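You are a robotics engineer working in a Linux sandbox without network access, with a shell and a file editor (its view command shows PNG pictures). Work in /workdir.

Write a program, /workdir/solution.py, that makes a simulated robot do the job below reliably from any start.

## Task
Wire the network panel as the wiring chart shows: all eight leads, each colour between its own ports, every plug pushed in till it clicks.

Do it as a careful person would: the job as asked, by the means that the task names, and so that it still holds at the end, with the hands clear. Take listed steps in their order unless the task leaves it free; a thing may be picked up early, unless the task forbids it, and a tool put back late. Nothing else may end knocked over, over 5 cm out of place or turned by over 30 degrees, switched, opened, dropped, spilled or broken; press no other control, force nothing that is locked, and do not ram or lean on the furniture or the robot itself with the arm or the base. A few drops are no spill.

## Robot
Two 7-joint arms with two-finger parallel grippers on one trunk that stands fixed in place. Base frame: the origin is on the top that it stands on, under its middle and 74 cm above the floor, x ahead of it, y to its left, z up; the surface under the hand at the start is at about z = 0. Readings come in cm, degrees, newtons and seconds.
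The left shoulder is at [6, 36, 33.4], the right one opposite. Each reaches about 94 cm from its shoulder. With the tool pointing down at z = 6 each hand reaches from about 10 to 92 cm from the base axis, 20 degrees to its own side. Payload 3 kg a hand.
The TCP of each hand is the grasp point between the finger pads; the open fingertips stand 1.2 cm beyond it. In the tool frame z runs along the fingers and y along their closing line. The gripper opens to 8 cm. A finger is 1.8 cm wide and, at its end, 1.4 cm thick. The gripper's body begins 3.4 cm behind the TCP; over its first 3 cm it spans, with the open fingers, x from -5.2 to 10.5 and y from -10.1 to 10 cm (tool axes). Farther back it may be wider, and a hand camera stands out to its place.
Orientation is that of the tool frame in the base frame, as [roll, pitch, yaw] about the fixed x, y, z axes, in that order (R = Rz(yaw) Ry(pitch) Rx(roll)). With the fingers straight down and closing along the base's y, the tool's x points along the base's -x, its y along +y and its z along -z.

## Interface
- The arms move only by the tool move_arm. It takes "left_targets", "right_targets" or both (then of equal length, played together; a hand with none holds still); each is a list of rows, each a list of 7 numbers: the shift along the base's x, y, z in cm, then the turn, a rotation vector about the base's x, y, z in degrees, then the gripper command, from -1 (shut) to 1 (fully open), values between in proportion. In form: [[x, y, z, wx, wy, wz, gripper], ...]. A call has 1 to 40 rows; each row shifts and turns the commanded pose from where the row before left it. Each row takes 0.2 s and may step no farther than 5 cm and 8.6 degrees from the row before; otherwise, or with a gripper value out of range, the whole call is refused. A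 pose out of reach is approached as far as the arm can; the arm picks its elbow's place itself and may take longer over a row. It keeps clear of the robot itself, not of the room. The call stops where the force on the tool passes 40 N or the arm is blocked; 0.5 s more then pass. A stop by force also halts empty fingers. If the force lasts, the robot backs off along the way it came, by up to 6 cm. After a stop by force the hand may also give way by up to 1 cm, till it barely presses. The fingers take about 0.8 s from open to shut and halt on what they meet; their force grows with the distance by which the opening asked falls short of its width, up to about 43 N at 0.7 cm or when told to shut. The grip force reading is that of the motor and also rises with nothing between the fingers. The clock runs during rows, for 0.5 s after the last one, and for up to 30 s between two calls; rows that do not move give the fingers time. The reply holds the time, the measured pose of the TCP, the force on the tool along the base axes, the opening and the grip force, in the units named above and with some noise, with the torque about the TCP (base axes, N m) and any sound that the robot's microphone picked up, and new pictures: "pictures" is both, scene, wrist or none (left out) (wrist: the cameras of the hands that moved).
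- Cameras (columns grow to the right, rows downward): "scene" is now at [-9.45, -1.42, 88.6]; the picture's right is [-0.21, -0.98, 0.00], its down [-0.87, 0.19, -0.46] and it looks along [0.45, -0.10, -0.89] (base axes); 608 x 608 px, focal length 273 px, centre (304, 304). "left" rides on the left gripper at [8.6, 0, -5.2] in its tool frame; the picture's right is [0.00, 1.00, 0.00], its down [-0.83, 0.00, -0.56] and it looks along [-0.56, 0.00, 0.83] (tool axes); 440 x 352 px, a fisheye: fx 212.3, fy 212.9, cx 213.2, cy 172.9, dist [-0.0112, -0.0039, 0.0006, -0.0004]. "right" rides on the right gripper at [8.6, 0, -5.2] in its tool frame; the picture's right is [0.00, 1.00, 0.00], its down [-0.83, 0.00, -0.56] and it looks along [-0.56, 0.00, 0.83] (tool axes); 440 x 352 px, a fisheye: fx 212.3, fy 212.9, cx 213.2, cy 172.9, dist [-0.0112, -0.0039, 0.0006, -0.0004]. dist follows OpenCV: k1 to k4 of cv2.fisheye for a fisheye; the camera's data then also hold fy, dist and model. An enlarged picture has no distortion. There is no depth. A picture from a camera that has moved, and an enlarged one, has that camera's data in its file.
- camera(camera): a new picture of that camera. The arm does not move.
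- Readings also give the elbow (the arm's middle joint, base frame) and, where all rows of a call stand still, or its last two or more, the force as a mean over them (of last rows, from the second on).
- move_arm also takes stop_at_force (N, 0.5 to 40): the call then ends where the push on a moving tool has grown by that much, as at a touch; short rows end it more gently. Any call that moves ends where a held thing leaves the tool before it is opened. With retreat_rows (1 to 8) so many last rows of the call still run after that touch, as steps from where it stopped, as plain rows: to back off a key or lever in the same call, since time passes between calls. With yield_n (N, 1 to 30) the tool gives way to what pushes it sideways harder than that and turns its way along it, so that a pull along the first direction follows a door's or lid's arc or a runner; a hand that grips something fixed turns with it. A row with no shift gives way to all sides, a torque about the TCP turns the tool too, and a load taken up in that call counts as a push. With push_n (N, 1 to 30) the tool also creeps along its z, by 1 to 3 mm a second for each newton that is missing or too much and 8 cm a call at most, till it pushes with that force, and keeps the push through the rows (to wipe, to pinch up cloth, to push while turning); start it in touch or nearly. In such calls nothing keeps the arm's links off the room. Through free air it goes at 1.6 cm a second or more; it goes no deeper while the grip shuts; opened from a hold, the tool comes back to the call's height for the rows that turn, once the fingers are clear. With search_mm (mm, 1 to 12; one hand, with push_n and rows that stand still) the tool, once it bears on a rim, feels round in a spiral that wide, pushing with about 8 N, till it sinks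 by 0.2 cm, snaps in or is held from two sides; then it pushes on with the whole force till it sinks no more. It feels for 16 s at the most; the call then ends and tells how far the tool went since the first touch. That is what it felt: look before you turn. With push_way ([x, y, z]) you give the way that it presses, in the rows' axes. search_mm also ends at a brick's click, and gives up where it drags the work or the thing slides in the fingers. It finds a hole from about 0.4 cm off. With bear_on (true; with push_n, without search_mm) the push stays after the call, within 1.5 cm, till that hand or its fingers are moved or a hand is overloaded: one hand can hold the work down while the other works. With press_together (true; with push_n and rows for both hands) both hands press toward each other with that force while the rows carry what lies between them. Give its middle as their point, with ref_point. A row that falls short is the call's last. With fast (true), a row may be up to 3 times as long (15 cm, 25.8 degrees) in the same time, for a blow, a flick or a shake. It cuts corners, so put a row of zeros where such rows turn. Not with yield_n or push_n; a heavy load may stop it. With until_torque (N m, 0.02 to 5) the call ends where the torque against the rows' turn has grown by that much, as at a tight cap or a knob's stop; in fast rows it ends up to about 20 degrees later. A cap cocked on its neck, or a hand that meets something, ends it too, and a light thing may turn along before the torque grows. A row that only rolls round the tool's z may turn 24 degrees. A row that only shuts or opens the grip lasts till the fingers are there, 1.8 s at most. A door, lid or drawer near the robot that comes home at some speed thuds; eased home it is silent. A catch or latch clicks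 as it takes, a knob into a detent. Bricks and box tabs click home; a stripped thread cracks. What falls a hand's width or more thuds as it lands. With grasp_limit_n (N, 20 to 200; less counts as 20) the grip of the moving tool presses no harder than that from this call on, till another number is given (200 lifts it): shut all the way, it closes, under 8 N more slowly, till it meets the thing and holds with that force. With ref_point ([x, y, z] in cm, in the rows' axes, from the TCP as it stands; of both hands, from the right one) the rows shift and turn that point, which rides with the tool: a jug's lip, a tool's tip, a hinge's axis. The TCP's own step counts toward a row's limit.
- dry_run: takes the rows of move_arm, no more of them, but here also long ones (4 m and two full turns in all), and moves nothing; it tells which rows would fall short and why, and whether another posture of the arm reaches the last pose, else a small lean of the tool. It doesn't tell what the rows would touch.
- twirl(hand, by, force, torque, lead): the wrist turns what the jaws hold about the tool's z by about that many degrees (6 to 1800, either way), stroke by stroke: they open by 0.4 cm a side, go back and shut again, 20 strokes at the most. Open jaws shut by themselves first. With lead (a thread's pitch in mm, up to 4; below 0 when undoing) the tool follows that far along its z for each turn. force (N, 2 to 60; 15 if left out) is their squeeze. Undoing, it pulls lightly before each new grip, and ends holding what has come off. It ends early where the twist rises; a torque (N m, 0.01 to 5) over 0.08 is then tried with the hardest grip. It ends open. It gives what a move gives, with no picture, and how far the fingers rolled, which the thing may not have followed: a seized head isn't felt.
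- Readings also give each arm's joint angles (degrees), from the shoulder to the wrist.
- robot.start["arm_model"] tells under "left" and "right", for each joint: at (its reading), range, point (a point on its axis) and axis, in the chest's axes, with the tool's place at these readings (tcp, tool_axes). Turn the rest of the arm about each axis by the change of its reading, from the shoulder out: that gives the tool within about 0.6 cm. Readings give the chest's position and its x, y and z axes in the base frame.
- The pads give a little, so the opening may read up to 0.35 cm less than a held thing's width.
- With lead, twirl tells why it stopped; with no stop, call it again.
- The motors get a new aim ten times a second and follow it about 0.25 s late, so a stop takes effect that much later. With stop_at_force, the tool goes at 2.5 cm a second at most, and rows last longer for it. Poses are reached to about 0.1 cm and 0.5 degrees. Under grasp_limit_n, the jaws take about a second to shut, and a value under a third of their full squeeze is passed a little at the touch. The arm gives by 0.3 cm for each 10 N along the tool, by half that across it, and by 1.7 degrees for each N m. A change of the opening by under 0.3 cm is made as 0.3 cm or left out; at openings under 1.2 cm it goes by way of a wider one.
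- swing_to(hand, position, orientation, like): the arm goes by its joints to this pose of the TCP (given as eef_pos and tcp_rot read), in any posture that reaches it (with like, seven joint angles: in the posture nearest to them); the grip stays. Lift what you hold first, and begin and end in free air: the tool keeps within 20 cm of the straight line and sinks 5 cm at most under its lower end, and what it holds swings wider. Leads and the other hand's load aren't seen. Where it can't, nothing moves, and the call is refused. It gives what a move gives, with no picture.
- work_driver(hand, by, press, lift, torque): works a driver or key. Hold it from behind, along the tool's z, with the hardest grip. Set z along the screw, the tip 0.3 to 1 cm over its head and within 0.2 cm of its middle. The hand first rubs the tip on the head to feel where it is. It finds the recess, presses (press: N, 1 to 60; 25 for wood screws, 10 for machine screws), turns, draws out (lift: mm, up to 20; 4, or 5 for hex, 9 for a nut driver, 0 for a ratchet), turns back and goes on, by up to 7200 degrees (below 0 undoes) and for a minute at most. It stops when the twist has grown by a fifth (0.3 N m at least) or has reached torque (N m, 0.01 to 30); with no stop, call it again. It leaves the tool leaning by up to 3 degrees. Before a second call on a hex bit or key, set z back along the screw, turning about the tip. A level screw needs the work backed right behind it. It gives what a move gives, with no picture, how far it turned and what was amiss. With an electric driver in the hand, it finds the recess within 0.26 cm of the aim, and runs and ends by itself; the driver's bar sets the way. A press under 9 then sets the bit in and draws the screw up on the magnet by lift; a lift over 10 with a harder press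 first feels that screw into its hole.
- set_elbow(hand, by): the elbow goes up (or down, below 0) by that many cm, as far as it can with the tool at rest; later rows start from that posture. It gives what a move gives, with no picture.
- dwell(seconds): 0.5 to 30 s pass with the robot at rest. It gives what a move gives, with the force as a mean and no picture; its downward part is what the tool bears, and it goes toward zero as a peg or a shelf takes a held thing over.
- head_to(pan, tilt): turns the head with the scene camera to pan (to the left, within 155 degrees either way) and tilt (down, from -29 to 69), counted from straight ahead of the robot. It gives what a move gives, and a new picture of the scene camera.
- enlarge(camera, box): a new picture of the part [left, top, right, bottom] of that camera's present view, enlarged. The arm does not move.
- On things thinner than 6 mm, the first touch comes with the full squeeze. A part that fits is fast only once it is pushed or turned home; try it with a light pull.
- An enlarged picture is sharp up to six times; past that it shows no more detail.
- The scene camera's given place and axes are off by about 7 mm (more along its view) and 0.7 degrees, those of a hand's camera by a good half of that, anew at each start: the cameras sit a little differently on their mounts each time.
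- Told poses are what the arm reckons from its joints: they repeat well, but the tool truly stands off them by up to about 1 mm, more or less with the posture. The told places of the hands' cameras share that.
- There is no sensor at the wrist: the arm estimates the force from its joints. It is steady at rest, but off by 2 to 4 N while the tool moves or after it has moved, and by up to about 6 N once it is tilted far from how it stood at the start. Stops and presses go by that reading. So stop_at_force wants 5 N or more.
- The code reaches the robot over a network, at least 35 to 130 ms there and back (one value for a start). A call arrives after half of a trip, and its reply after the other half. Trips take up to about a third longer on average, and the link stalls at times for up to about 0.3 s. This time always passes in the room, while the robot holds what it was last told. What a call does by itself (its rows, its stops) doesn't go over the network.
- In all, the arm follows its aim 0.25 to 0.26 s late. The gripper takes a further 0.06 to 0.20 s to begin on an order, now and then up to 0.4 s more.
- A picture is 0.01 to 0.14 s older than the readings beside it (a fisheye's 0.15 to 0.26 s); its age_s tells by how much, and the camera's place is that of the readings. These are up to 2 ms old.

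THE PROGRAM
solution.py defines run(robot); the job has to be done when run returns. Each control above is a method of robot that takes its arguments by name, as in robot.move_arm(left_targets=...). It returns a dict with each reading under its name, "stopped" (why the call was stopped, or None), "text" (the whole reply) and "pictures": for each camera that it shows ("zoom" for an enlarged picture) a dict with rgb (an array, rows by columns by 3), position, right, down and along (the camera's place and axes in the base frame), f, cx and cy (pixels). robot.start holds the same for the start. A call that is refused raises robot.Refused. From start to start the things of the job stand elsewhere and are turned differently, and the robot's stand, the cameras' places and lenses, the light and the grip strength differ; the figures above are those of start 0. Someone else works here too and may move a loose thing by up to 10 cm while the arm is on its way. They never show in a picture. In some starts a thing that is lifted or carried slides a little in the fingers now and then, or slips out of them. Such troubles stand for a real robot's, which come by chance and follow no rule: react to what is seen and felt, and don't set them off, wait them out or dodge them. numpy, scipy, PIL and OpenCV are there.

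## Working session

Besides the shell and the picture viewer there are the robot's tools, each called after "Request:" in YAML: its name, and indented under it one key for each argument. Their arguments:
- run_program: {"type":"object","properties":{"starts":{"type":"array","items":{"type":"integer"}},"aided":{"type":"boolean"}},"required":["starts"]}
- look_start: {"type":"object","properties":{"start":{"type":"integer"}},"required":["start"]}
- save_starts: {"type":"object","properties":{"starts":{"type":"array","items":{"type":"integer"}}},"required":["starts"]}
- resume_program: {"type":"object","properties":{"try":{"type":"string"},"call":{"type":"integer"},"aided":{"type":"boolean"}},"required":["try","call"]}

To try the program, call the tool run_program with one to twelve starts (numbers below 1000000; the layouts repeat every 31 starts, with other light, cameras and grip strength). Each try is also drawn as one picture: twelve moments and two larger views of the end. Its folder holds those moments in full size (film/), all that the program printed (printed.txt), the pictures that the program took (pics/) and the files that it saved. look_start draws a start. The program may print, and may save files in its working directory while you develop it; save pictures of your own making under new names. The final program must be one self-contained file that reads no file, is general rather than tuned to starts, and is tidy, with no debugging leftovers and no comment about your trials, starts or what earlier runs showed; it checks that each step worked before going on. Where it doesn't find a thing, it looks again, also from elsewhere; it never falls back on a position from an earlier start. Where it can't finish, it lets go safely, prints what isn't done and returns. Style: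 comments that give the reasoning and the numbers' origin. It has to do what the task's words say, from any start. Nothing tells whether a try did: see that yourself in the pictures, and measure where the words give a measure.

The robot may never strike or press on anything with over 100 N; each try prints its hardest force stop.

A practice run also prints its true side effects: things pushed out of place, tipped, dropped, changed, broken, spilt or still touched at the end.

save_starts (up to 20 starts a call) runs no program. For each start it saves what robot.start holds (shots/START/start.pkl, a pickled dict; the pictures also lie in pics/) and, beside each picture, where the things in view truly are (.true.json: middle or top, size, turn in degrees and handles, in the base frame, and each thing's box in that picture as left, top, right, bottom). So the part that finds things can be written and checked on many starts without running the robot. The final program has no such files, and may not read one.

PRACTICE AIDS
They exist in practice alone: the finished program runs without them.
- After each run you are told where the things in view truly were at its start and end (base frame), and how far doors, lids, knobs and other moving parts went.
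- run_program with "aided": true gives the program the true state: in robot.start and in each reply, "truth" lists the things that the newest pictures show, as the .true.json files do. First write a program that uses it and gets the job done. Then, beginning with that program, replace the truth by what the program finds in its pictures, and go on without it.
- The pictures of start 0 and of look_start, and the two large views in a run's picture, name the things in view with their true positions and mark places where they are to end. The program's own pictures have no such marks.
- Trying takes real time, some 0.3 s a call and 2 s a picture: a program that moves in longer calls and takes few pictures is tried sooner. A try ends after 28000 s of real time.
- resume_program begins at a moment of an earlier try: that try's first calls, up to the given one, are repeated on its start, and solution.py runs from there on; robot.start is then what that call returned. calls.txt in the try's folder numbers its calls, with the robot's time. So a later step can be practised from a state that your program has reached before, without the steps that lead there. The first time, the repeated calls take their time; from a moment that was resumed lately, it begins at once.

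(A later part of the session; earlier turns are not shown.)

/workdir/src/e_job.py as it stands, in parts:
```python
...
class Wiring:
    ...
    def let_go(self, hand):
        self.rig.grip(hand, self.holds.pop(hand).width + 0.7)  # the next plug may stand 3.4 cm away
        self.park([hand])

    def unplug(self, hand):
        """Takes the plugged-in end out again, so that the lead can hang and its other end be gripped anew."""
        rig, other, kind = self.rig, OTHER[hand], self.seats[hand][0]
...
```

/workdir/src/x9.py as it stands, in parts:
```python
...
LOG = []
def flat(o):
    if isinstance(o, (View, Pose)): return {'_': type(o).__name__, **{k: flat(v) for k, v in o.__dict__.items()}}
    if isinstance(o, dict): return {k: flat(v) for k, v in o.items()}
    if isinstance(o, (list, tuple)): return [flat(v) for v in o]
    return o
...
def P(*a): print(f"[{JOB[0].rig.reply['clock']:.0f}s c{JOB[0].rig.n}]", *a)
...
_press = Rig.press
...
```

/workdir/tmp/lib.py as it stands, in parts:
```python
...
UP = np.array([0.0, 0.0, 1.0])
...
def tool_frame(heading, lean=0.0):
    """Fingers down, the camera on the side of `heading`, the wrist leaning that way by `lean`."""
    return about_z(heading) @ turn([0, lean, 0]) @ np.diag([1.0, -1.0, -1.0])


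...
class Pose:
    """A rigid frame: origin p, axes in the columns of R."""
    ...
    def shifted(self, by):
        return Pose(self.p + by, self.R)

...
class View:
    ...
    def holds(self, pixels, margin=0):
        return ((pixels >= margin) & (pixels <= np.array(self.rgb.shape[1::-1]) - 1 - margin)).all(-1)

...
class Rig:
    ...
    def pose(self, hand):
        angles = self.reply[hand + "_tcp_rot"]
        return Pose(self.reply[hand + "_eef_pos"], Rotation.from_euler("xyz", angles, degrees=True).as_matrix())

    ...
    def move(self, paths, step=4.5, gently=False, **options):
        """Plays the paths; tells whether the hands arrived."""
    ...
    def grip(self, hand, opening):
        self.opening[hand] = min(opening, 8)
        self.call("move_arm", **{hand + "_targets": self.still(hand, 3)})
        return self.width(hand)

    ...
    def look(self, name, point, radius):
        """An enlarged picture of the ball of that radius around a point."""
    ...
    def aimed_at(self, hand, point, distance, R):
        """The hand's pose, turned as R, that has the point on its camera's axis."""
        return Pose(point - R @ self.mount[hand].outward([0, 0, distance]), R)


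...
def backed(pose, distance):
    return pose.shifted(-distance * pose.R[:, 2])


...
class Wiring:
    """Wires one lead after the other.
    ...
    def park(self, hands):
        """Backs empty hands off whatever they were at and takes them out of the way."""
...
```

```bash
cd /workdir && cat src/x9.py && cat tmp/tr.py tmp/lg.py tmp/t12.py; ls tries 2>/dev/null | tail -8; ls
```

```text
# ======== development only
import pickle, time, traceback, sys
LOG = []
def flat(o):
    if isinstance(o, (View, Pose)): return {'_': type(o).__name__, **{k: flat(v) for k, v in o.__dict__.items()}}
    if isinstance(o, dict): return {k: flat(v) for k, v in o.items()}
    if isinstance(o, (list, tuple)): return [flat(v) for v in o]
    return o
def dgrip(g):
    t = g.inward([0,0,0]); return f"a{np.degrees(np.arctan2(g.R[0,2], g.R[2,2])):.1f} tcp{t.round(2)}"
def descr(p):
    z=p.R[:,2]; return f"{p.p.round(1)} ax{np.degrees(z[:2]).round(0)} hd{heading_of(p.R[:,0]):.0f}"
JOB = []
def P(*a): print(f"[{JOB[0].rig.reply['clock']:.0f}s c{JOB[0].rig.n}]", *a)
_call = Rig.call
def call(self, control, **a):
    was = np.round(self.reply[a['hand'] + '_joint angles']).astype(int) if 'hand' in a else 0
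    self.n = getattr(self, 'n', 0) + 1; t = time.time(); r = _call(self, control, **a)
    self.spent = getattr(self, 'spent', {}); self.spent[control] = round(self.spent.get(control, 0) + time.time() - t)
    if control == 'swing_to': P('swing', a['hand'], was, np.round(r[a['hand'] + '_joint angles']).astype(int))
    if control == 'set_elbow': P('elbow', a['hand'], was, np.round(r[a['hand'] + '_joint angles']).astype(int), (self.pose(a['hand']).p - self.aim[a['hand']].p).round(2), r['text'].splitlines()[0][:80])
    for l in r['text'].splitlines():
        if l.startswith('heard') and 'snap' not in l: P(l)
    if control != 'dry_run' and r['stopped'] and 'sank' not in r['stopped']: P('STOP', r['stopped'][:110])
    return r
Rig.call = call
_reaches = Rig.reaches
def reaches(self, paths):
    ok = _reaches(self, paths)
    if not ok and sys._getframe(1).f_code.co_name != 'way_to': P('no reach', sys._getframe(1).f_code.co_name, {h: p[-1].p.round(0).tolist() for h, p in paths.items()}, ' '.join(l for l in self.reply['text'].splitlines() if 'short' in l)[:300] if sys._getframe(1).f_code.co_name == 'choose_grip' else '')
    return ok
Rig.reaches = reaches
_move = Rig.move
def move(self, paths, *a, **k):
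    ok = _move(self, paths, *a, **k)
    if not ok:
        P('  text:', ' | '.join(l for l in self.reply['text'].splitlines() if not l.startswith(('left_', 'right_', 'clock', 'chest', 'head', 'stop', 'heard')) and 'allow' not in l)[:250])
        for h, p in paths.items(): P('short', sys._getframe(2 if sys._getframe(1).f_code.co_name == 'go' else 1).f_code.co_name, h, p[-1].p.round(1), (self.pose(h).p - p[-1].p).round(1), turn_between(p[-1].R, self.pose(h).R).round(0), np.round(self.reply['left_joint angles']).astype(int), np.round(self.reply['right_joint angles']).astype(int))
    return ok
Rig.move = move
_look = Rig.look
def look(self, name, point, radius):
    v = _look(self, name, point, radius); j = JOB[0]
    LOG.append(dict(tag=sys._getframe(1).f_code.co_name, name=name, view=v, point=np.array(point), n=self.n, colour=getattr(j, 'colour', None),
                    tool=self.pose(name) if name != 'scene' else None, truth=self.reply.get('truth'), fits=[]))
    return v
Rig.look = look
_fit = fit_plug
def fit_plug(sights, guess, *a, **k):
    r = _fit(sights, guess, *a, **k); LOG[-1]['fits'].append((sights[0].kind, guess, *r)); return r
_press = Rig.press
def press(self, hand, way, force, rows, **o):
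    n = self.heard('snap'); _press(self, hand, way, force, rows, **o); j = JOB[0]
    e = j.seat(hand).inverse() @ self.pose(hand) @ j.holds[hand].grip
    P('   press', force, 'search' if 'search_mm' in o else '', 'off', e.p[:2].round(2), 'depth', round(j.depth(hand), 2), turn_between(np.eye(3), e.R).round(1), 'SNAP' if self.heard('snap') > n else '')
Rig.press = press
def wrapm(name, after):
    f = getattr(Wiring, name)
    def g(self, *a, **k):
        r = f(self, *a, **k); after(self, r, *a); return r
    setattr(Wiring, name, g)
wrapm('calibrate', lambda s, r, h, _: P('calib', h, r, s.rig.camera_error[h].round(2), s.panel[h].p.round(2) if r else '', s.rig.gains[h].round(2), s.rig.reply[h+'_joint angles']))
wrapm('survey', lambda s, r: P('chart', s.panel['left'].inward(s.chart.p).round(1), round(heading_of(s.panel['left'].R[:,0]),1), round(heading_of(s.chart.R[:,0]),1)))
wrapm('choose_seat', lambda s, r, h, p: P('==', p, h, *r))
def sp(s, r, v, kind, *a): LOG[-1].setdefault('spots', []).append((kind, r))
wrapm('spots', sp)
wrapm('grip_lying', lambda s, r, t, k, h, l, sk: P(' gripped', h, s.holds[h].kind, 'lean', l, 'skew', sk, s.rig.pose(h).p.round(1), 'moved', (s.rig.pose(h).p - t.p)[:2].round(1), s.rig.width(h), [(round(a, 2), round(b, 2)) for a, b, _ in LOG[-1]['spots'][0][1][:2]]))
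_locate = locate_plugs
def locate_plugs(sights, middle):
    r = _locate(sights, middle); LOG[-1]['located'] = r; return r
_see = Wiring.see_hanging
def see_hanging(self, h):
    n = len(LOG)
    try:
        r = _see(self, h); LOG[-1]['cord'] = r[1]; LOG[-1]['plug'] = r[0]; LOG[-1]['want'] = self.seats[h][0]; d = descr(r[0].shifted(-self.stage)); return r
    except Trouble: d = 'none'; raise
    finally: P(' hang', h, d, [tuple(round(x, 2) for x in (len(e['fits']), *max(e['fits'], key=lambda f: f[3] + f[4])[3:])) for e in LOG[n:] if e['fits']], [round(f[3], 2) for f in LOG[-1]['fits']])
Wiring.see_hanging = see_hanging
def bt(s, r, h, plug, cord, twist):
    if r != twist: P(' twist', twist, '>', r, f"cost {plan_grips(h, s.seats[h][0], plug, cord, s.rig.aim[OTHER[h]])[0][0]:.1f}")
wrapm('best_swing', bt)
def cg(s, r, h, plug, cord):
    rise, path, hold = r; t = path[-1]; c = plan_grips(h, s.seats[h][0], plug, cord, s.rig.aim[OTHER[h]])[0][0]
    P(' plan', f"c{c:.1f} hd{heading_of(camera_side(t)):.0f} roll{np.degrees(np.arcsin(t.R[:,1] @ plug.R[:,2])):.0f} gap{gap_between(t, s.rig.aim[OTHER[h]].shifted(rise * UP)):.0f}", f"rise{rise:.0f}" * int(rise > .5), '' if hold.fit_to_plug else f"UNFIT {hold.kind} {hold.level}")
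wrapm('choose_grip', cg)
def J(s): return ' '.join(str(np.round(s.rig.reply[h + '_joint angles'][:3]).astype(int)) for h in HANDS)
wrapm('first_to_plug', lambda s, r: P('joints stage', r, J(s)))
_plug_in = Wiring.plug_in
def plug_in(self, h): P('joints port', h, J(self)); _plug_in(self, h)
Wiring.plug_in = plug_in
_aim = Wiring.aim_at_port
def aim_at_port(self, h):
    p = self.panel[h]; _aim(self, h); P('  port', p.inward(self.panel[h].p)[:2].round(2) if LOG[-1]['name'] != 'scene' else 'unseen')
Wiring.aim_at_port = aim_at_port
def insp(s, r):
    p = s.bare[1]; q = s.panel['left']; P(' panel', p.inward(q.p)[:2].round(2), round(turn_between(p.R, q.R)[2], 1), 'chart', p.inward(s.chart.p)[:2].round(1))
wrapm('inspect', insp)
_held = fit_held
def fit_held(sight, guess):
    r = _held(sight, guess); LOG[-1]['fits'].append((sight.kind, guess, *r, 0, 0))
    P('  grip', LOG[-1]['name'], (LOG[-1]['tool'].inverse() @ r[0]).inward([0,0,0]).round(2), round(r[1], 2)); return r
wrapm('lay_out', lambda s, r, h: P(' laid out'))
wrapm('unplug', lambda s, r, h: P(' unplugged'))
_grip = Rig.grip
def grip(self, hand, opening):
    me = sys._getframe(1).f_code.co_name == 'take_hanging' and opening == 0
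    if me and EXTRA: self.look(hand, (self.pose(hand) @ GRIP).outward([0,0,-1.1]), 5)
    w = _grip(self, hand, opening)
    if me: P('  shut', w)
    return w
Rig.grip = grip
_recover = Wiring.recover
def recover(self, t):
    self.rig.look('scene', [35, 5, 5], 45); _recover(self, t); P(' holds', {h: (x.kind, x.fit_to_plug) for h, x in self.holds.items()})
Wiring.recover = recover
def save():
    j = JOB[0]; st = {k: v for k, v in j.__dict__.items() if k in ('panel', 'chart', 'stage', 'table')}
    st.update(camera_error=j.rig.camera_error, gains=j.rig.gains)
    pickle.dump(flat(dict(log=LOG, state=st)), open('log.pkl', 'wb'))
_init = Wiring.__init__
def init(self, robot): JOB.append(self); _init(self, robot); self.rig.n = 0
Wiring.__init__ = init
EXTRA = True
MOST_SECONDS = 1500
_run = run
def run(robot):
    t = time.time()
    try: _run(robot)
    except Exception: traceback.print_exc(file=sys.stdout)
    finally:
        j = JOB[0]; P('wall', round(time.time() - t), j.rig.spent)
        save()
import sys,re,glob
# troubles and oddities per run
for d in sorted(sum([glob.glob(f'/workdir/runs/{a}*') for a in sys.argv[1:]],[])):
    L=open(d+'/printed.txt').read().splitlines(); c=0; out=[]; lead=''
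    for l in L:
        m=re.match(r'\[(\d+)s c(\d+)\]\s*(.*)',l)
        if m:
            c=int(m[2]); t=m[3]
            if t.startswith('==') and ' left ' in t: lead=t[3:t.index(' left')]
            if t.startswith(('heard','STOP','laid out','unplugged','twist')): out.append(f'c{c} {t[:50]}')
            if t.startswith('short') and 'see_hanging' not in t: out.append(f'c{c} {t[:t.index("[")]}')
        else: out.append(f'c{c} !! [{lead}] '+re.sub(r'^\w+ lead: ','',l)[:50])
    print(d[14:], '\n   '+' | '.join(out))
import sys,re
L=open(f'/workdir/runs/{sys.argv[1]}/printed.txt').read().splitlines(); a,b=int(sys.argv[2]),int(sys.argv[3]); c=0; out=[]; cur=''
for l in L:
    m=re.match(r'\[(\d+)s c(\d+)\]\s*(.*)',l)
    if m: c=int(m[2]); t=m[3]
    else: t='!! '+re.sub(r'^\w+ lead: ','',l)[:70]
    if not a<=c<=b or t.startswith(('swing','holds','STOP','calib','joints')) or t.strip()=='text:': continue
    t=re.sub(r'\s+',' ',t).replace('[ ','[').replace(' ]',']').replace('left','L').replace('right','R')
    if t.startswith('=='): t='\n'+f'{m[1]}s '+t if ' L ' in t else t
    elif t.startswith('hang'): t=f'c{c} '+re.sub(r' \[[^\[]*\]$','',t)
    elif t.startswith('press'):
        k=re.match(r'press (\d+) (search)? ?off (\[.*?\]) depth (\S+) \[(\S+) (\S+) (\S+)\] ?(SNAP)?',t); t=f"p{k[1]}{'s' if k[2] else ''} d{k[4]} t{float(k[6]):.0f}{' SNAP'+k[3] if k[8] else ''}"
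    elif t.startswith('shut'): continue
    elif t.startswith('text'): t=f'c{c} '+re.sub(r'.*?\(row \d+: ','',t)[:60]
    elif t.startswith('short'): t=t[:t.index(']')+1] if len(sys.argv)<5 else t
    elif t.startswith('gripped'): t=f'c{c} '+re.sub(r'moved.*?\] ','',t)
    elif t.startswith('grip'): t=re.sub(r'grip (\w) \[(\S+) \S+ (\S+)\]',r'g\1(\2,\3)',t)
    elif t.startswith('!!') or t.startswith('heard'): t=f'c{c} '+t
    out.append(t)
print(' | '.join(out))
import sys; sys.path.insert(0,'/workdir/tmp')
from dev import *
# usage: run tags(comma) from to cols cell
L=load(f'/workdir/runs/{sys.argv[1]}/log.pkl')['log']; tags=sys.argv[2].split(','); a,b=int(sys.argv[3]),int(sys.argv[4]); ims=[]
for e in L:
    if a<=e['n']<=b and (e['tag'] in tags or tags==['all']):
        v=e['view']; im=v.rgb.copy()
        if e['fits']:
            k,g,p,q=max(e['fits'],key=lambda f:sum(f[3:5]))[:4]
            for c in v.project(p.outward(outline(v,k,p)[0])): cv2.circle(im,(int(c[0]),int(c[1])),1,(255,0,255),-1)
        for kind,sp in e.get('spots',[]):
            for sc,_,s in sp[:8]:
                c,d=v.project(np.array([s.p,s.outward([2,0,0])])).astype(int); col=(255,0,255) if kind else (0,255,255)
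                cv2.arrowedLine(im,tuple(map(int,c)),tuple(map(int,d)),col,2); cv2.putText(im,f"{sc:.2f}",(int(c[0])+6,int(c[1])),0,.6,col,2)
        cv2.putText(im,f"c{e['n']} {e['tag']} {e['name']}",(3,28),0,im.shape[0]/650,(255,255,0),2); ims.append(im)
print(len(ims)); tile(ims,int(sys.argv[5]),int(sys.argv[6]),out='/workdir/tmp/'+(sys.argv[7] if len(sys.argv)>7 else 'a')+'.png')
mk
pics
runs
shots
solution.py
src
start0
tmp
```

```bash
cd /workdir && cat > src/x7.py <<'E'


def run(robot):
    robot.start['pictures'] = {c: robot.camera(camera=c)['pictures'][c] for c in ('left', 'right', 'scene')}
    j = Wiring(robot); rig = j.rig
    try:
        rig.opening['left'] = 0
        _press(rig, 'left', -UP, 28, 8, yield_n=3); P(rig.sounds)
        tool = rig.pose('left'); c = tool.p + [-2, 1, 3]
        rig.move({'right': [Pose([32, -44, 30], tool_frame(-110, 20)), rig.aimed_at('right', c, 36, tool_frame(-120, 28))]})
        def show(tag):
            rig.look('right', c, 9); P(tag, rig.pose('left').p.round(1), rig.reply['left_ft_force'])
        show('home')
        rig.grip('left', 1.8); show('open')
        for d in (1.5, 3, 4.5, 6.5, 9):
            rig.move({'left': [backed(tool, d)]}, step=0.7); show(f'back{d}')
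        for d in (4, 10):
            rig.move({'left': [backed(tool, 9).shifted(d * UP)]}, step=2); show(f'up{d}')
        j.park(['left']); show('parked')
    except Exception: traceback.print_exc(file=sys.stdout)
    pickle.dump(flat(dict(log=LOG, state={})), open('log.pkl', 'wb'))
E
./mk src/x7.py
```

```text
(no output)
```

Request:
resume_program:
  try: "028_start96"
  call: 404

```text
start 96: the program ran to its end; ended at 684 s after 24 calls; force stops 0; side effects: none; picture: runs/031_start96/film.png
truly, at the start (base frame, cm): yellow network lead middle [35.7, 11.6, 0.3]; yellow network plug middle [23.3, 11.7, 0.7], turned -91.0 degrees; yellow network plug middle [48.1, 11.5, 0.7], turned -90.0 degrees; white usb lead middle [25.3, 12.4, 0.2]; white usb plug middle [13.6, 8.9, 0.5], turned -73.0 degrees; white usb plug middle [37.0, 16.0, 0.5], turned -73.0 degrees; black power lead middle [46.2, 22.0, 0.2]; black power plug middle [33.9, 21.1, 0.6], turned -86.0 degrees; black power plug middle [58.3, 22.8, 0.6], turned -86.0 degrees; black power lead middle [33.5, 24.8, 0.2]; black power plug middle [21.6, 21.8, 0.6], turned -76.0 degrees; black power plug middle [45.3, 27.7, 0.6], turned -76.0 degrees; blue network lead middle [36.5, -37.1, 0.5]; blue network plug middle [24.5, -37.3, 0.7], turned -84.0 degrees; blue network plug middle [48.5, -38.0, 0.7], turned -95.0 degrees; green network lead middle [40.3, -40.8, 0.5]
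truly, at the end (base frame, cm): yellow network lead middle [36.8, -3.0, 9.3]; yellow network plug middle [32.6, -9.5, 4.6], turned 93.0 degrees; yellow network plug middle [42.9, 4.2, 4.5], turned -86.0 degrees; white usb lead middle [29.9, -1.5, 10.7]; white usb plug middle [32.4, -6.2, 4.7], turned 93.0 degrees; white usb plug middle [31.8, 1.8, 4.7], turned -87.0 degrees; black power lead middle [37.2, -11.0, 8.8]; black power plug middle [32.8, -13.0, 4.8], turned 113.0 degrees; black power plug middle [44.0, -10.4, 4.7], turned -72.0 degrees; black power lead middle [37.1, -19.9, 9.9]; black power plug middle [33.6, -25.9, 4.7], turned 127.0 degrees; black power plug middle [44.0, -14.1, 5.2], turned -101.0 degrees; blue network lead middle [38.1, -22.3, 9.2]; blue network plug middle [33.0, -16.4, 4.5], turned 94.0 degrees; blue network plug middle [45.0, -28.7, 4.5], turned -86.0 degrees; green network lead middle [31.4, -25.3, 10.6]
[664s c1] []
[666s c2]   text: right hand out of reach, approached as far as the arm can: row 7 (row 7: the arm would meet the robot's body; short by 4.3 cm and 4.0 degrees)
[666s c2] short run right [ 31.2 -32.   25.6] [ 0.3 -4.3  1.6] [-3.  1.  3.] [  31   39   19  112   44   30 -115] [ -53  -72   36  174   58   87 -116]
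[666s c3] home [ 43.9 -14.2   5.8] [-1.0, -6.8, 16.1]
[669s c5] open [ 43.9 -14.3   5.9] [0.1, 0.0, 1.4]
[670s c7] back1.5 [ 44.2 -13.3   6.4] [-1.0, -1.3, 0.9]
[672s c9] back3 [ 44.9 -12.6   8.8] [-0.3, -0.3, 1.5]
[674s c11] back4.5 [ 45.3 -12.   10. ] [-0.5, 0.2, 1.4]
[675s c13] back6.5 [ 45.9 -11.1  11.8] [1.3, 1.2, 0.9]
[677s c15] back9 [46.6 -9.9 13.8] [1.6, 1.0, 0.0]
[678s c17] up4 [46.6 -9.9 17.9] [0.7, 1.8, 0.8]
[680s c19] up10 [46.6 -9.9 23.9] [0.5, -0.4, 1.5]
[684s c21] parked [46. 52. 32.] [1.2, 0.0, -0.7]
```

```bash
cd /workdir && cat runs/030_start96/printed.txt | cut -c1-200; echo; grep -nE "c(39[6-9]|40[0-9]|41[0-2])\]" runs/028_start96/printed.txt | cut -c1-160; sed -n 400,410p runs/028_start96/calls.txt | cut -c1-200; python tmp/t12.py 031_start96 all 0 100 5 380
```

```text
[664s c1] ['heard: snap']
[666s c2]   text: right hand out of reach, approached as far as the arm can: row 6 (row 6: the arm would meet the robot's body; short by 0.7 cm and 1.0 degrees)
[666s c2] short run right [ 31.1 -32.1  24.7] [ 0.4 -4.6  2.1] [-3.  1.  4.] [  31   39   19  111   44   30 -116] [ -55  -72   37  174   58   88 -118]
[666s c3] home [ 44.  -14.2   5.4] [-2.3, 0.4, 27.4]
[668s c5] open [ 44.  -14.2   5.4] [1.0, 0.6, 3.3]
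[673s c6] heard: pop
[673s c7] parked [45.7 52.2 30.9] [0.9, -0.7, -1.6]

144:[640s c396]    press 20  off [ 0.14 -0.02] depth 0.74 [-0.   0.1  0.1] 
145:[642s c397]    press 28  off [ 0.13 -0.03] depth 0.91 [-0.1 -0.2  0.1] SNAP
146:[655s c400] swing right [-132   44  118  139  -41   70  -80] [ -12  -20   -9  141   -4   58 -109]
147:[658s c401] joints port left [30 33 19] [-12 -20  -9]
148:[658s c402]   grip left [ 0.19  0.1  -1.93] 0.77
149:[658s c403]   port [-0.01 -0.09]
150:[662s c405]    press 20  off [ 0.02 -0.01] depth 0.89 [-0.3 -0.1 -0.3] SNAP
151:[669s c407] heard: pop
153:[669s c409]  panel [0.01 0.01] -0.0 chart [22.  -2.5]
154:[669s c409] == SUPPLY B left power 55
155:[669s c409] == ROUTER POWER right power 0
400 658.0 s move_arm
401 658.1 s enlarge
402 658.5 s enlarge
403 659.9 s move_arm
404 662.1 s move_arm
405 664.0 s move_arm
406 668.8 s move_arm
407 668.9 s enlarge
408 669.0 s enlarge
409 674.2 s move_arm
410 675.6 s move_arm
10
```

View /workdir/tmp/a.png

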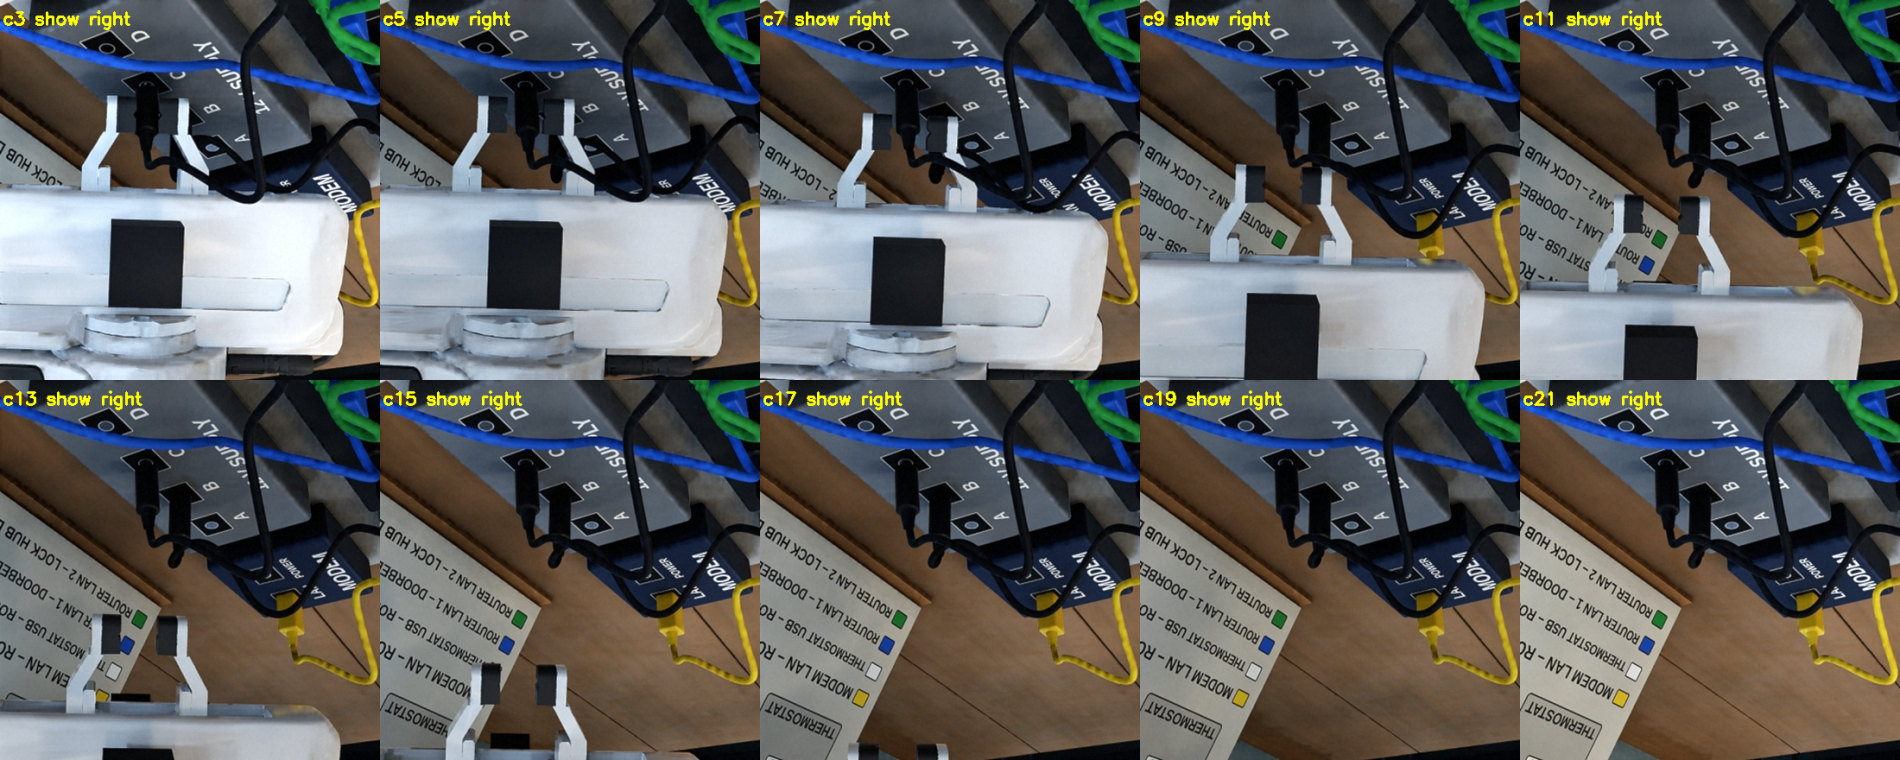

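```bash
cd /workdir && python - <<'E'
s=open('src/x7.py').read()
s=s.replace("""        _press(rig, 'left', -UP, 28, 8, yield_n=3); P(rig.sounds)
""","""        for k in range(5):
            _press(rig, 'left', -UP, 28 + k/2, 8, yield_n=3); P(rig.sounds, rig.pose('left').p)
            if rig.pose('left').p[2] < 5.55: break
""")
open('src/x7.py','w').write(s)
E
./mk src/x7.py
```

```text
(no output)
```

Request:
resume_program:
  try: "028_start96"
  call: 404

```text
start 96: the program ran to its end; ended at 686 s after 25 calls; force stops 0; side effects: none; picture: runs/032_start96/film.png
truly, at the start (base frame, cm): yellow network lead middle [35.7, 11.6, 0.3]; yellow network plug middle [23.3, 11.7, 0.7], turned -91.0 degrees; yellow network plug middle [48.1, 11.5, 0.7], turned -90.0 degrees; white usb lead middle [25.3, 12.4, 0.2]; white usb plug middle [13.6, 8.9, 0.5], turned -73.0 degrees; white usb plug middle [37.0, 16.0, 0.5], turned -73.0 degrees; black power lead middle [46.2, 22.0, 0.2]; black power plug middle [33.9, 21.1, 0.6], turned -86.0 degrees; black power plug middle [58.3, 22.8, 0.6], turned -86.0 degrees; black power lead middle [33.5, 24.8, 0.2]; black power plug middle [21.6, 21.8, 0.6], turned -76.0 degrees; black power plug middle [45.3, 27.7, 0.6], turned -76.0 degrees; blue network lead middle [36.5, -37.1, 0.5]; blue network plug middle [24.5, -37.3, 0.7], turned -84.0 degrees; blue network plug middle [48.5, -38.0, 0.7], turned -95.0 degrees; green network lead middle [40.3, -40.8, 0.5]
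truly, at the end (base frame, cm): yellow network lead middle [36.8, -3.0, 9.3]; yellow network plug middle [32.6, -9.5, 4.6], turned 93.0 degrees; yellow network plug middle [42.9, 4.2, 4.5], turned -86.0 degrees; white usb lead middle [29.9, -1.5, 10.7]; white usb plug middle [32.4, -6.2, 4.7], turned 93.0 degrees; white usb plug middle [31.8, 1.8, 4.7], turned -87.0 degrees; black power lead middle [37.4, -11.0, 9.4]; black power plug middle [32.8, -13.0, 4.8], turned 113.0 degrees; black power plug middle [44.0, -10.4, 4.7], turned -72.0 degrees; black power lead middle [37.3, -19.9, 9.7]; black power plug middle [33.6, -25.9, 4.7], turned 127.0 degrees; black power plug middle [44.1, -14.1, 4.7], turned -101.0 degrees; blue network lead middle [38.1, -22.3, 9.2]; blue network plug middle [33.0, -16.4, 4.5], turned 94.0 degrees; blue network plug middle [45.0, -28.7, 4.5], turned -86.0 degrees; green network lead middle [31.4, -25.3, 10.6]
[664s c1] [] [ 44.11 -14.1    6.3 ]
[666s c2] ['heard: snap'] [ 43.94 -14.25   5.41]
[669s c3]   text: right hand out of reach, approached as far as the arm can: row 6 (row 6: the arm would meet the robot's body; short by 0.7 cm and 1.0 degrees)
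[669s c3] short run right [ 31.1 -32.1  24.7] [ 0.3 -4.6  2.1] [-3.  1.  4.] [  31   39   19  111   44   30 -115] [ -55  -72   37  174   58   88 -118]
[669s c4] home [ 44.  -14.2   5.4] [-3.2, 0.1, 26.0]
[670s c6] open [ 43.9 -14.2   5.4] [0.1, 1.0, 2.5]
[672s c8] back1.5 [ 44.3 -13.4   5.5] [-0.7, -0.2, 1.4]
[674s c10] back3 [ 44.7 -12.8   7.9] [-1.6, -1.4, -1.2]
[675s c12] back4.5 [ 45.2 -12.2   9.2] [-0.1, -0.3, -0.9]
[677s c14] back6.5 [ 45.8 -11.2  10.9] [1.6, 1.1, -0.2]
[678s c16] back9 [ 46.5 -10.1  13. ] [0.8, 1.5, 0.4]
[680s c18] up4 [ 46.5 -10.   17. ] [0.4, -0.1, 1.6]
[682s c20] up10 [ 46.5 -10.1  23. ] [1.7, 0.6, 0.7]
[686s c22] parked [46. 52. 32.] [2.2, 0.1, 0.4]
```

```bash
cd /workdir && cat > src/x7.py <<'E'


def run(robot):
    robot.start['pictures'] = {c: robot.camera(camera=c)['pictures'][c] for c in ('left', 'right', 'scene')}
    j = Wiring(robot); rig = j.rig
    try:
        rig.opening['left'] = 0
        for k in range(5):
            _press(rig, 'left', -UP, 28 + k/2, 8, yield_n=3); P(rig.sounds, rig.pose('left').p)
            if rig.pose('left').p[2] < 5.55: break
        tool = rig.pose('left'); c = tool.p + [-2, 1, 3]
        rig.move({'right': [Pose([32, -44, 30], tool_frame(-110, 20)), rig.aimed_at('right', c, 36, tool_frame(-120, 28))]})
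        def show(tag):
            rig.look('right', c, 9); P(tag, rig.pose('left').p.round(1), rig.reply['left_ft_force'])
        show('home')
        rig.grip('left', 1.8); show('open')
        VARIANT
        j.park(['left']); show('parked')
    except Exception: traceback.print_exc(file=sys.stdout)
    pickle.dump(flat(dict(log=LOG, state={})), open('log.pkl', 'wb'))
E
cp src/x7.py tmp/bench.py
sed "s/VARIANT/rig.move({'left': [backed(tool, 9)]}, step=4.5); show('back9')/" tmp/bench.py > src/x7.py; ./mk src/x7.py
```

```text
(no output)
```

Request:
resume_program:
  try: "028_start96"
  call: 404

```text
start 96: the program ran to its end; ended at 675 s after 12 calls; force stops 0; side effects: none; picture: runs/033_start96/film.png
truly, at the start (base frame, cm): yellow network lead middle [35.7, 11.6, 0.3]; yellow network plug middle [23.3, 11.7, 0.7], turned -91.0 degrees; yellow network plug middle [48.1, 11.5, 0.7], turned -90.0 degrees; white usb lead middle [25.3, 12.4, 0.2]; white usb plug middle [13.6, 8.9, 0.5], turned -73.0 degrees; white usb plug middle [37.0, 16.0, 0.5], turned -73.0 degrees; black power lead middle [46.2, 22.0, 0.2]; black power plug middle [33.9, 21.1, 0.6], turned -86.0 degrees; black power plug middle [58.3, 22.8, 0.6], turned -86.0 degrees; black power lead middle [33.5, 24.8, 0.2]; black power plug middle [21.6, 21.8, 0.6], turned -76.0 degrees; black power plug middle [45.3, 27.7, 0.6], turned -76.0 degrees; blue network lead middle [36.5, -37.1, 0.5]; blue network plug middle [24.5, -37.3, 0.7], turned -84.0 degrees; blue network plug middle [48.5, -38.0, 0.7], turned -95.0 degrees; green network lead middle [40.3, -40.8, 0.5]
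truly, at the end (base frame, cm): yellow network lead middle [36.9, -3.1, 9.4]; yellow network plug middle [32.6, -9.5, 4.6], turned 93.0 degrees; yellow network plug middle [42.9, 4.2, 4.5], turned -86.0 degrees; white usb lead middle [29.9, -1.5, 10.7]; white usb plug middle [32.4, -6.2, 4.7], turned 93.0 degrees; white usb plug middle [31.8, 1.8, 4.7], turned -87.0 degrees; black power lead middle [35.3, -8.0, 8.0]; black power plug middle [32.8, -13.0, 4.8], turned 113.0 degrees; black power plug middle [39.8, -6.3, 4.0], turned -13.0 degrees; black power lead middle [37.4, -19.9, 9.7]; black power plug middle [33.6, -25.9, 4.7], turned 127.0 degrees; black power plug middle [44.1, -14.1, 4.7], turned -101.0 degrees; blue network lead middle [38.1, -22.3, 9.2]; blue network plug middle [33.0, -16.4, 4.5], turned 94.0 degrees; blue network plug middle [45.0, -28.7, 4.5], turned -86.0 degrees; green network lead middle [31.4, -25.3, 10.6]
[664s c1] ['heard: snap'] [ 43.96 -14.23   5.41]
[666s c2]   text: right hand out of reach, approached as far as the arm can: row 6 (row 6: the arm would meet the robot's body; short by 0.7 cm and 1.0 degrees)
[666s c2] short run right [ 31.1 -32.1  24.7] [ 0.4 -4.6  2.1] [-3.  1.  4.] [  31   39   19  111   44   30 -116] [ -55  -72   37  174   58   88 -118]
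[666s c3] home [ 44.  -14.2   5.4] [-2.3, 0.4, 27.4]
[668s c5] open [ 44.  -14.2   5.4] [1.0, 0.6, 3.3]
[670s c6] heard: pop
[670s c7] back9 [46.3 -9.8 11.8] [-0.1, 0.7, 1.2]
[675s c9] parked [45.9 52.  32. ] [3.6, 0.3, 0.1]
```

```bash
cd /workdir && sed "s/VARIANT/rig.move({'left': [backed(tool, 9)]}, step=0.7); show('back9')/" tmp/bench.py > src/x7.py; ./mk src/x7.py
```

```text
(no output)
```

Request:
resume_program:
  try: "028_start96"
  call: 404

```text
start 96: the program ran to its end; ended at 677 s after 12 calls; force stops 0; side effects: none; picture: runs/034_start96/film.png
truly, at the start (base frame, cm): yellow network lead middle [35.7, 11.6, 0.3]; yellow network plug middle [23.3, 11.7, 0.7], turned -91.0 degrees; yellow network plug middle [48.1, 11.5, 0.7], turned -90.0 degrees; white usb lead middle [25.3, 12.4, 0.2]; white usb plug middle [13.6, 8.9, 0.5], turned -73.0 degrees; white usb plug middle [37.0, 16.0, 0.5], turned -73.0 degrees; black power lead middle [46.2, 22.0, 0.2]; black power plug middle [33.9, 21.1, 0.6], turned -86.0 degrees; black power plug middle [58.3, 22.8, 0.6], turned -86.0 degrees; black power lead middle [33.5, 24.8, 0.2]; black power plug middle [21.6, 21.8, 0.6], turned -76.0 degrees; black power plug middle [45.3, 27.7, 0.6], turned -76.0 degrees; blue network lead middle [36.5, -37.1, 0.5]; blue network plug middle [24.5, -37.3, 0.7], turned -84.0 degrees; blue network plug middle [48.5, -38.0, 0.7], turned -95.0 degrees; green network lead middle [40.3, -40.8, 0.5]
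truly, at the end (base frame, cm): yellow network lead middle [36.8, -3.0, 9.3]; yellow network plug middle [32.6, -9.5, 4.6], turned 93.0 degrees; yellow network plug middle [42.9, 4.2, 4.5], turned -86.0 degrees; white usb lead middle [29.9, -1.5, 10.7]; white usb plug middle [32.4, -6.2, 4.7], turned 93.0 degrees; white usb plug middle [31.8, 1.8, 4.7], turned -87.0 degrees; black power lead middle [36.5, -8.7, 7.6]; black power plug middle [32.8, -13.0, 4.8], turned 113.0 degrees; black power plug middle [43.2, -8.5, 4.0], turned 4.0 degrees; black power lead middle [37.3, -19.9, 9.7]; black power plug middle [33.6, -25.9, 4.7], turned 127.0 degrees; black power plug middle [44.1, -14.1, 4.7], turned -101.0 degrees; blue network lead middle [38.1, -22.3, 9.2]; blue network plug middle [33.0, -16.4, 4.5], turned 94.0 degrees; blue network plug middle [45.0, -28.7, 4.5], turned -86.0 degrees; green network lead middle [31.4, -25.3, 10.6]
[664s c1] ['heard: snap'] [ 43.95 -14.24   5.42]
[666s c2]   text: right hand out of reach, approached as far as the arm can: row 6 (row 6: the arm would meet the robot's body; short by 0.7 cm and 1.0 degrees)
[666s c2] short run right [ 31.1 -32.1  24.7] [ 0.4 -4.6  2. ] [-3.  1.  3.] [  31   39   19  111   45   30 -116] [ -55  -72   37  174   58   87 -118]
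[666s c3] home [ 44.  -14.2   5.4] [-2.1, 0.1, 27.3]
[668s c5] open [ 44.  -14.2   5.4] [0.9, 0.6, 3.5]
[672s c6] heard: pop
[672s c7] back9 [46.3 -9.9 11.9] [0.1, 0.6, 0.1]
[677s c9] parked [46. 52. 32.] [3.2, 0.3, -1.0]
```

```bash
cd /workdir && sed "s/VARIANT/rig.move({'left': [tool.shifted(1.2 * UP)]}); show('up'); rig.move({'left': [backed(tool, 9)]}); show('back9')/" tmp/bench.py > src/x7.py; ./mk src/x7.py
```

```text
(no output)
```

Request:
resume_program:
  try: "028_start96"
  call: 404

```text
start 96: the program ran to its end; ended at 678 s after 15 calls; force stops 0; side effects: none; picture: runs/035_start96/film.png
truly, at the start (base frame, cm): yellow network lead middle [35.7, 11.6, 0.3]; yellow network plug middle [23.3, 11.7, 0.7], turned -91.0 degrees; yellow network plug middle [48.1, 11.5, 0.7], turned -90.0 degrees; white usb lead middle [25.3, 12.4, 0.2]; white usb plug middle [13.6, 8.9, 0.5], turned -73.0 degrees; white usb plug middle [37.0, 16.0, 0.5], turned -73.0 degrees; black power lead middle [46.2, 22.0, 0.2]; black power plug middle [33.9, 21.1, 0.6], turned -86.0 degrees; black power plug middle [58.3, 22.8, 0.6], turned -86.0 degrees; black power lead middle [33.5, 24.8, 0.2]; black power plug middle [21.6, 21.8, 0.6], turned -76.0 degrees; black power plug middle [45.3, 27.7, 0.6], turned -76.0 degrees; blue network lead middle [36.5, -37.1, 0.5]; blue network plug middle [24.5, -37.3, 0.7], turned -84.0 degrees; blue network plug middle [48.5, -38.0, 0.7], turned -95.0 degrees; green network lead middle [40.3, -40.8, 0.5]
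truly, at the end (base frame, cm): yellow network lead middle [36.8, -3.0, 9.3]; yellow network plug middle [32.6, -9.5, 4.6], turned 93.0 degrees; yellow network plug middle [42.9, 4.2, 4.5], turned -86.0 degrees; white usb lead middle [29.9, -1.5, 10.7]; white usb plug middle [32.4, -6.2, 4.7], turned 93.0 degrees; white usb plug middle [31.8, 1.8, 4.7], turned -87.0 degrees; black power lead middle [37.1, -11.1, 9.2]; black power plug middle [32.8, -13.0, 4.8], turned 113.0 degrees; black power plug middle [44.0, -10.4, 4.8], turned -74.0 degrees; black power lead middle [37.2, -19.8, 9.7]; black power plug middle [33.6, -25.9, 4.7], turned 127.0 degrees; black power plug middle [44.0, -14.0, 4.7], turned -100.0 degrees; blue network lead middle [38.1, -22.3, 9.2]; blue network plug middle [33.0, -16.4, 4.5], turned 94.0 degrees; blue network plug middle [45.0, -28.7, 4.5], turned -86.0 degrees; green network lead middle [31.4, -25.3, 10.6]
[664s c1] [] [ 44.11 -14.1    6.3 ]
[666s c2] ['heard: snap'] [ 43.94 -14.25   5.41]
[669s c3]   text: right hand out of reach, approached as far as the arm can: row 6 (row 6: the arm would meet the robot's body; short by 0.7 cm and 1.0 degrees)
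[669s c3] short run right [ 31.1 -32.1  24.7] [ 0.3 -4.6  2.1] [-3.  1.  4.] [  31   39   19  111   44   30 -115] [ -55  -72   37  174   58   88 -118]
[669s c4] home [ 44.  -14.2   5.4] [-3.2, 0.1, 26.0]
[670s c6] open [ 43.9 -14.2   5.4] [0.0, 0.8, 2.8]
[672s c8] up [ 43.8 -14.1   5.4] [0.7, 0.4, 1.4]
[673s c10] back9 [ 46.4 -10.   13. ] [-0.1, -0.1, 1.8]
[678s c12] parked [46.1 52.  32. ] [1.9, 0.2, 0.5]
```

```bash
cd /workdir && sed "s/VARIANT/rig.move({'left': [tool.shifted(2.8 * UP)]}); show('up'); t2 = rig.pose('left'); rig.move({'left': [backed(t2, 3)]}); show('back3'); rig.move({'left': [backed(t2, 6)]}); show('back6'); rig.move({'left': [backed(t2, 9)]}); show('back9')/" tmp/bench.py > src/x7.py; ./mk src/x7.py
```

```text
(no output)
```

Request:
resume_program:
  try: "028_start96"
  call: 404

```text
start 96: the program ran to its end; ended at 677 s after 18 calls; force stops 0; side effects: none; picture: runs/036_start96/film.png
truly, at the start (base frame, cm): yellow network lead middle [35.7, 11.6, 0.3]; yellow network plug middle [23.3, 11.7, 0.7], turned -91.0 degrees; yellow network plug middle [48.1, 11.5, 0.7], turned -90.0 degrees; white usb lead middle [25.3, 12.4, 0.2]; white usb plug middle [13.6, 8.9, 0.5], turned -73.0 degrees; white usb plug middle [37.0, 16.0, 0.5], turned -73.0 degrees; black power lead middle [46.2, 22.0, 0.2]; black power plug middle [33.9, 21.1, 0.6], turned -86.0 degrees; black power plug middle [58.3, 22.8, 0.6], turned -86.0 degrees; black power lead middle [33.5, 24.8, 0.2]; black power plug middle [21.6, 21.8, 0.6], turned -76.0 degrees; black power plug middle [45.3, 27.7, 0.6], turned -76.0 degrees; blue network lead middle [36.5, -37.1, 0.5]; blue network plug middle [24.5, -37.3, 0.7], turned -84.0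 degrees; blue network plug middle [48.5, -38.0, 0.7], turned -95.0 degrees; green network lead middle [40.3, -40.8, 0.5]
truly, at the end (base frame, cm): yellow network lead middle [36.8, -3.0, 9.3]; yellow network plug middle [32.6, -9.5, 4.6], turned 93.0 degrees; yellow network plug middle [42.9, 4.2, 4.5], turned -86.0 degrees; white usb lead middle [29.9, -1.5, 10.7]; white usb plug middle [32.4, -6.2, 4.7], turned 93.0 degrees; white usb plug middle [31.8, 1.8, 4.7], turned -87.0 degrees; black power lead middle [37.1, -11.3, 8.7]; black power plug middle [32.8, -13.0, 4.8], turned 113.0 degrees; black power plug middle [43.9, -10.5, 4.7], turned -72.0 degrees; black power lead middle [37.4, -19.9, 9.7]; black power plug middle [33.6, -25.9, 4.7], turned 127.0 degrees; black power plug middle [44.1, -14.1, 4.7], turned -101.0 degrees; blue network lead middle [38.1, -22.3, 9.2]; blue network plug middle [33.0, -16.4, 4.5], turned 94.0 degrees; blue network plug middle [45.0, -28.7, 4.5], turned -86.0 degrees; green network lead middle [31.4, -25.3, 10.6]
[664s c1] ['heard: snap'] [ 43.95 -14.24   5.42]
[666s c2]   text: right hand out of reach, approached as far as the arm can: row 6 (row 6: the arm would meet the robot's body; short by 0.7 cm and 1.0 degrees)
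[666s c2] short run right [ 31.1 -32.1  24.7] [ 0.4 -4.6  2.1] [-3.  1.  4.] [  31   39   19  111   45   30 -116] [ -55  -72   37  174   58   87 -118]
[666s c3] home [ 44.  -14.2   5.4] [-2.2, 0.0, 27.3]
[668s c5] open [ 44.  -14.2   5.4] [1.1, 0.5, 3.7]
[669s c7] up [ 43.8 -14.1   7.2] [0.8, 0.4, 0.9]
[670s c9] back3 [ 44.7 -12.6   9.7] [1.2, 0.0, 0.5]
[672s c11] back6 [ 45.5 -11.3  12.2] [0.6, 0.3, -0.3]
[673s c13] back9 [46.4 -9.9 14.8] [-0.1, 0.0, 1.3]
[677s c15] parked [46.  52.  31.9] [0.6, -0.1, -1.1]
```

```bash
cd /workdir && python tmp/t12.py 036_start96 all 0 100 4 420
```

```text
7
```

View /workdir/tmp/a.png

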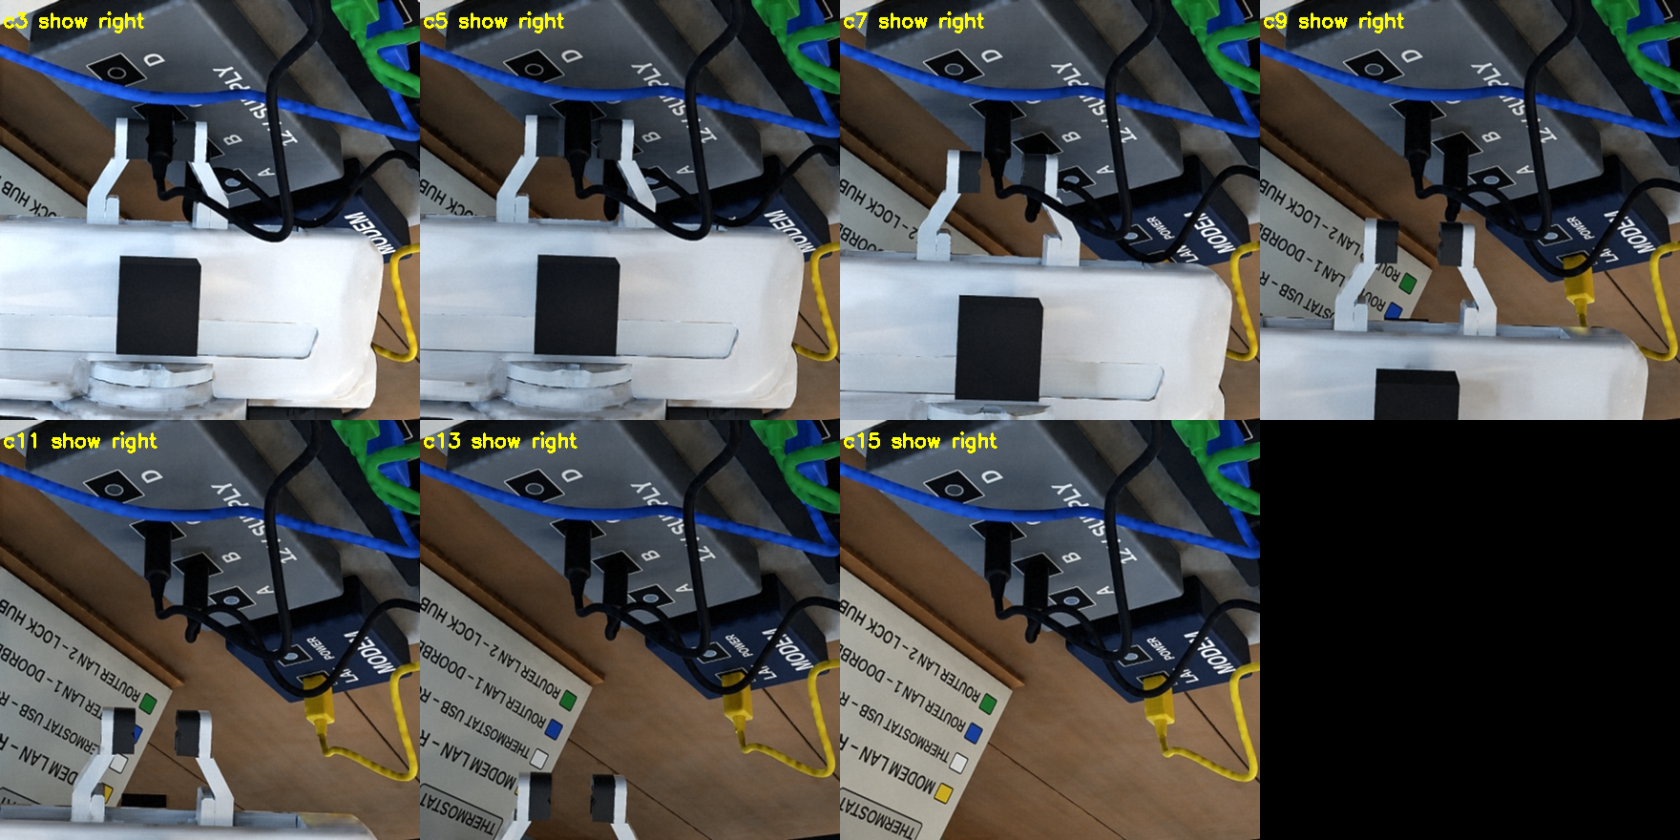

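```bash
cd /workdir && python - <<'E'
s=open('src/e_job.py').read()
s=s.replace("""        self.rig.grip(hand, self.holds.pop(hand).width + 0.7)  # the next plug may stand 3.4 cm away
        self.park([hand])
""","""        self.rig.grip(hand, self.holds.pop(hand).width + 0.7)  # the next plug may stand 3.4 cm away
        # Straight up at first, or a finger rakes that plug's cord. The press has left the commanded pose 1.2 cm deep.
        self.rig.move({hand: [self.rig.pose(hand).shifted(2.8 * UP)]})
        self.park([hand])
""")
open('src/e_job.py','w').write(s)
E
grep -E "c(24[0-9]|25[0-9])\]" runs/028_start96/printed.txt | cut -c1-260; echo; grep -E "c(24[5-9]|25[0-6])\]" runs/028_start109/printed.txt | cut -c1-260
```

```text
[413s c251]  hang right [-0.  -0.4 16.3] ax[-9.  2.] hd-25 [(6, 0.66, 0.87, 0.09)] [0.66, 0.64, 0.25, 0.45, 0.48, 0.45]
[413s c252]  plan c0.2 hd-115 roll-12 gap6  
[421s c256]   shut 1.24
[422s c257]   text: left hand out of reach, approached as far as the arm can: row 1 (row 1: the arm would meet the other arm; short by 1.3 cm and 0.0 degrees)
[422s c257] short take_hanging right [45.  15.1 25.9] [ 0.3  6.3 -5.9] [ 15.  18. -27.] [  4 -30  13 142   4  75 -17] [ 14  34  43 113  15  16 -26]
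[422s c257] short take_hanging left [45.  29.1 25.9] [-4.5 -3.9 10. ] [25. 15. 59.] [  4 -30  13 142   4  75 -17] [ 14  34  43 113  15  16 -26]

[403s c254]  hang right [-0.5 -0.3 16.1] ax[-10.   1.] hd-24 [(6, 0.61, 0.83, 0.07)] [0.61, 0.6, 0.31, 0.43, 0.41, 0.27]
[403s c255] no reach choose_grip {'right': [45.0, 14.0, 26.0], 'left': [45.0, 28.0, 26.0]} left hand would fall short: row 4 (row 4: the arm would meet the other arm; short by 1.3 cm and 0.0 degrees; another posture of the arm reaches the last pose)
[403s c256]  plan c0.2 hd-115 roll-16 gap7  UNFIT lan across -42
```

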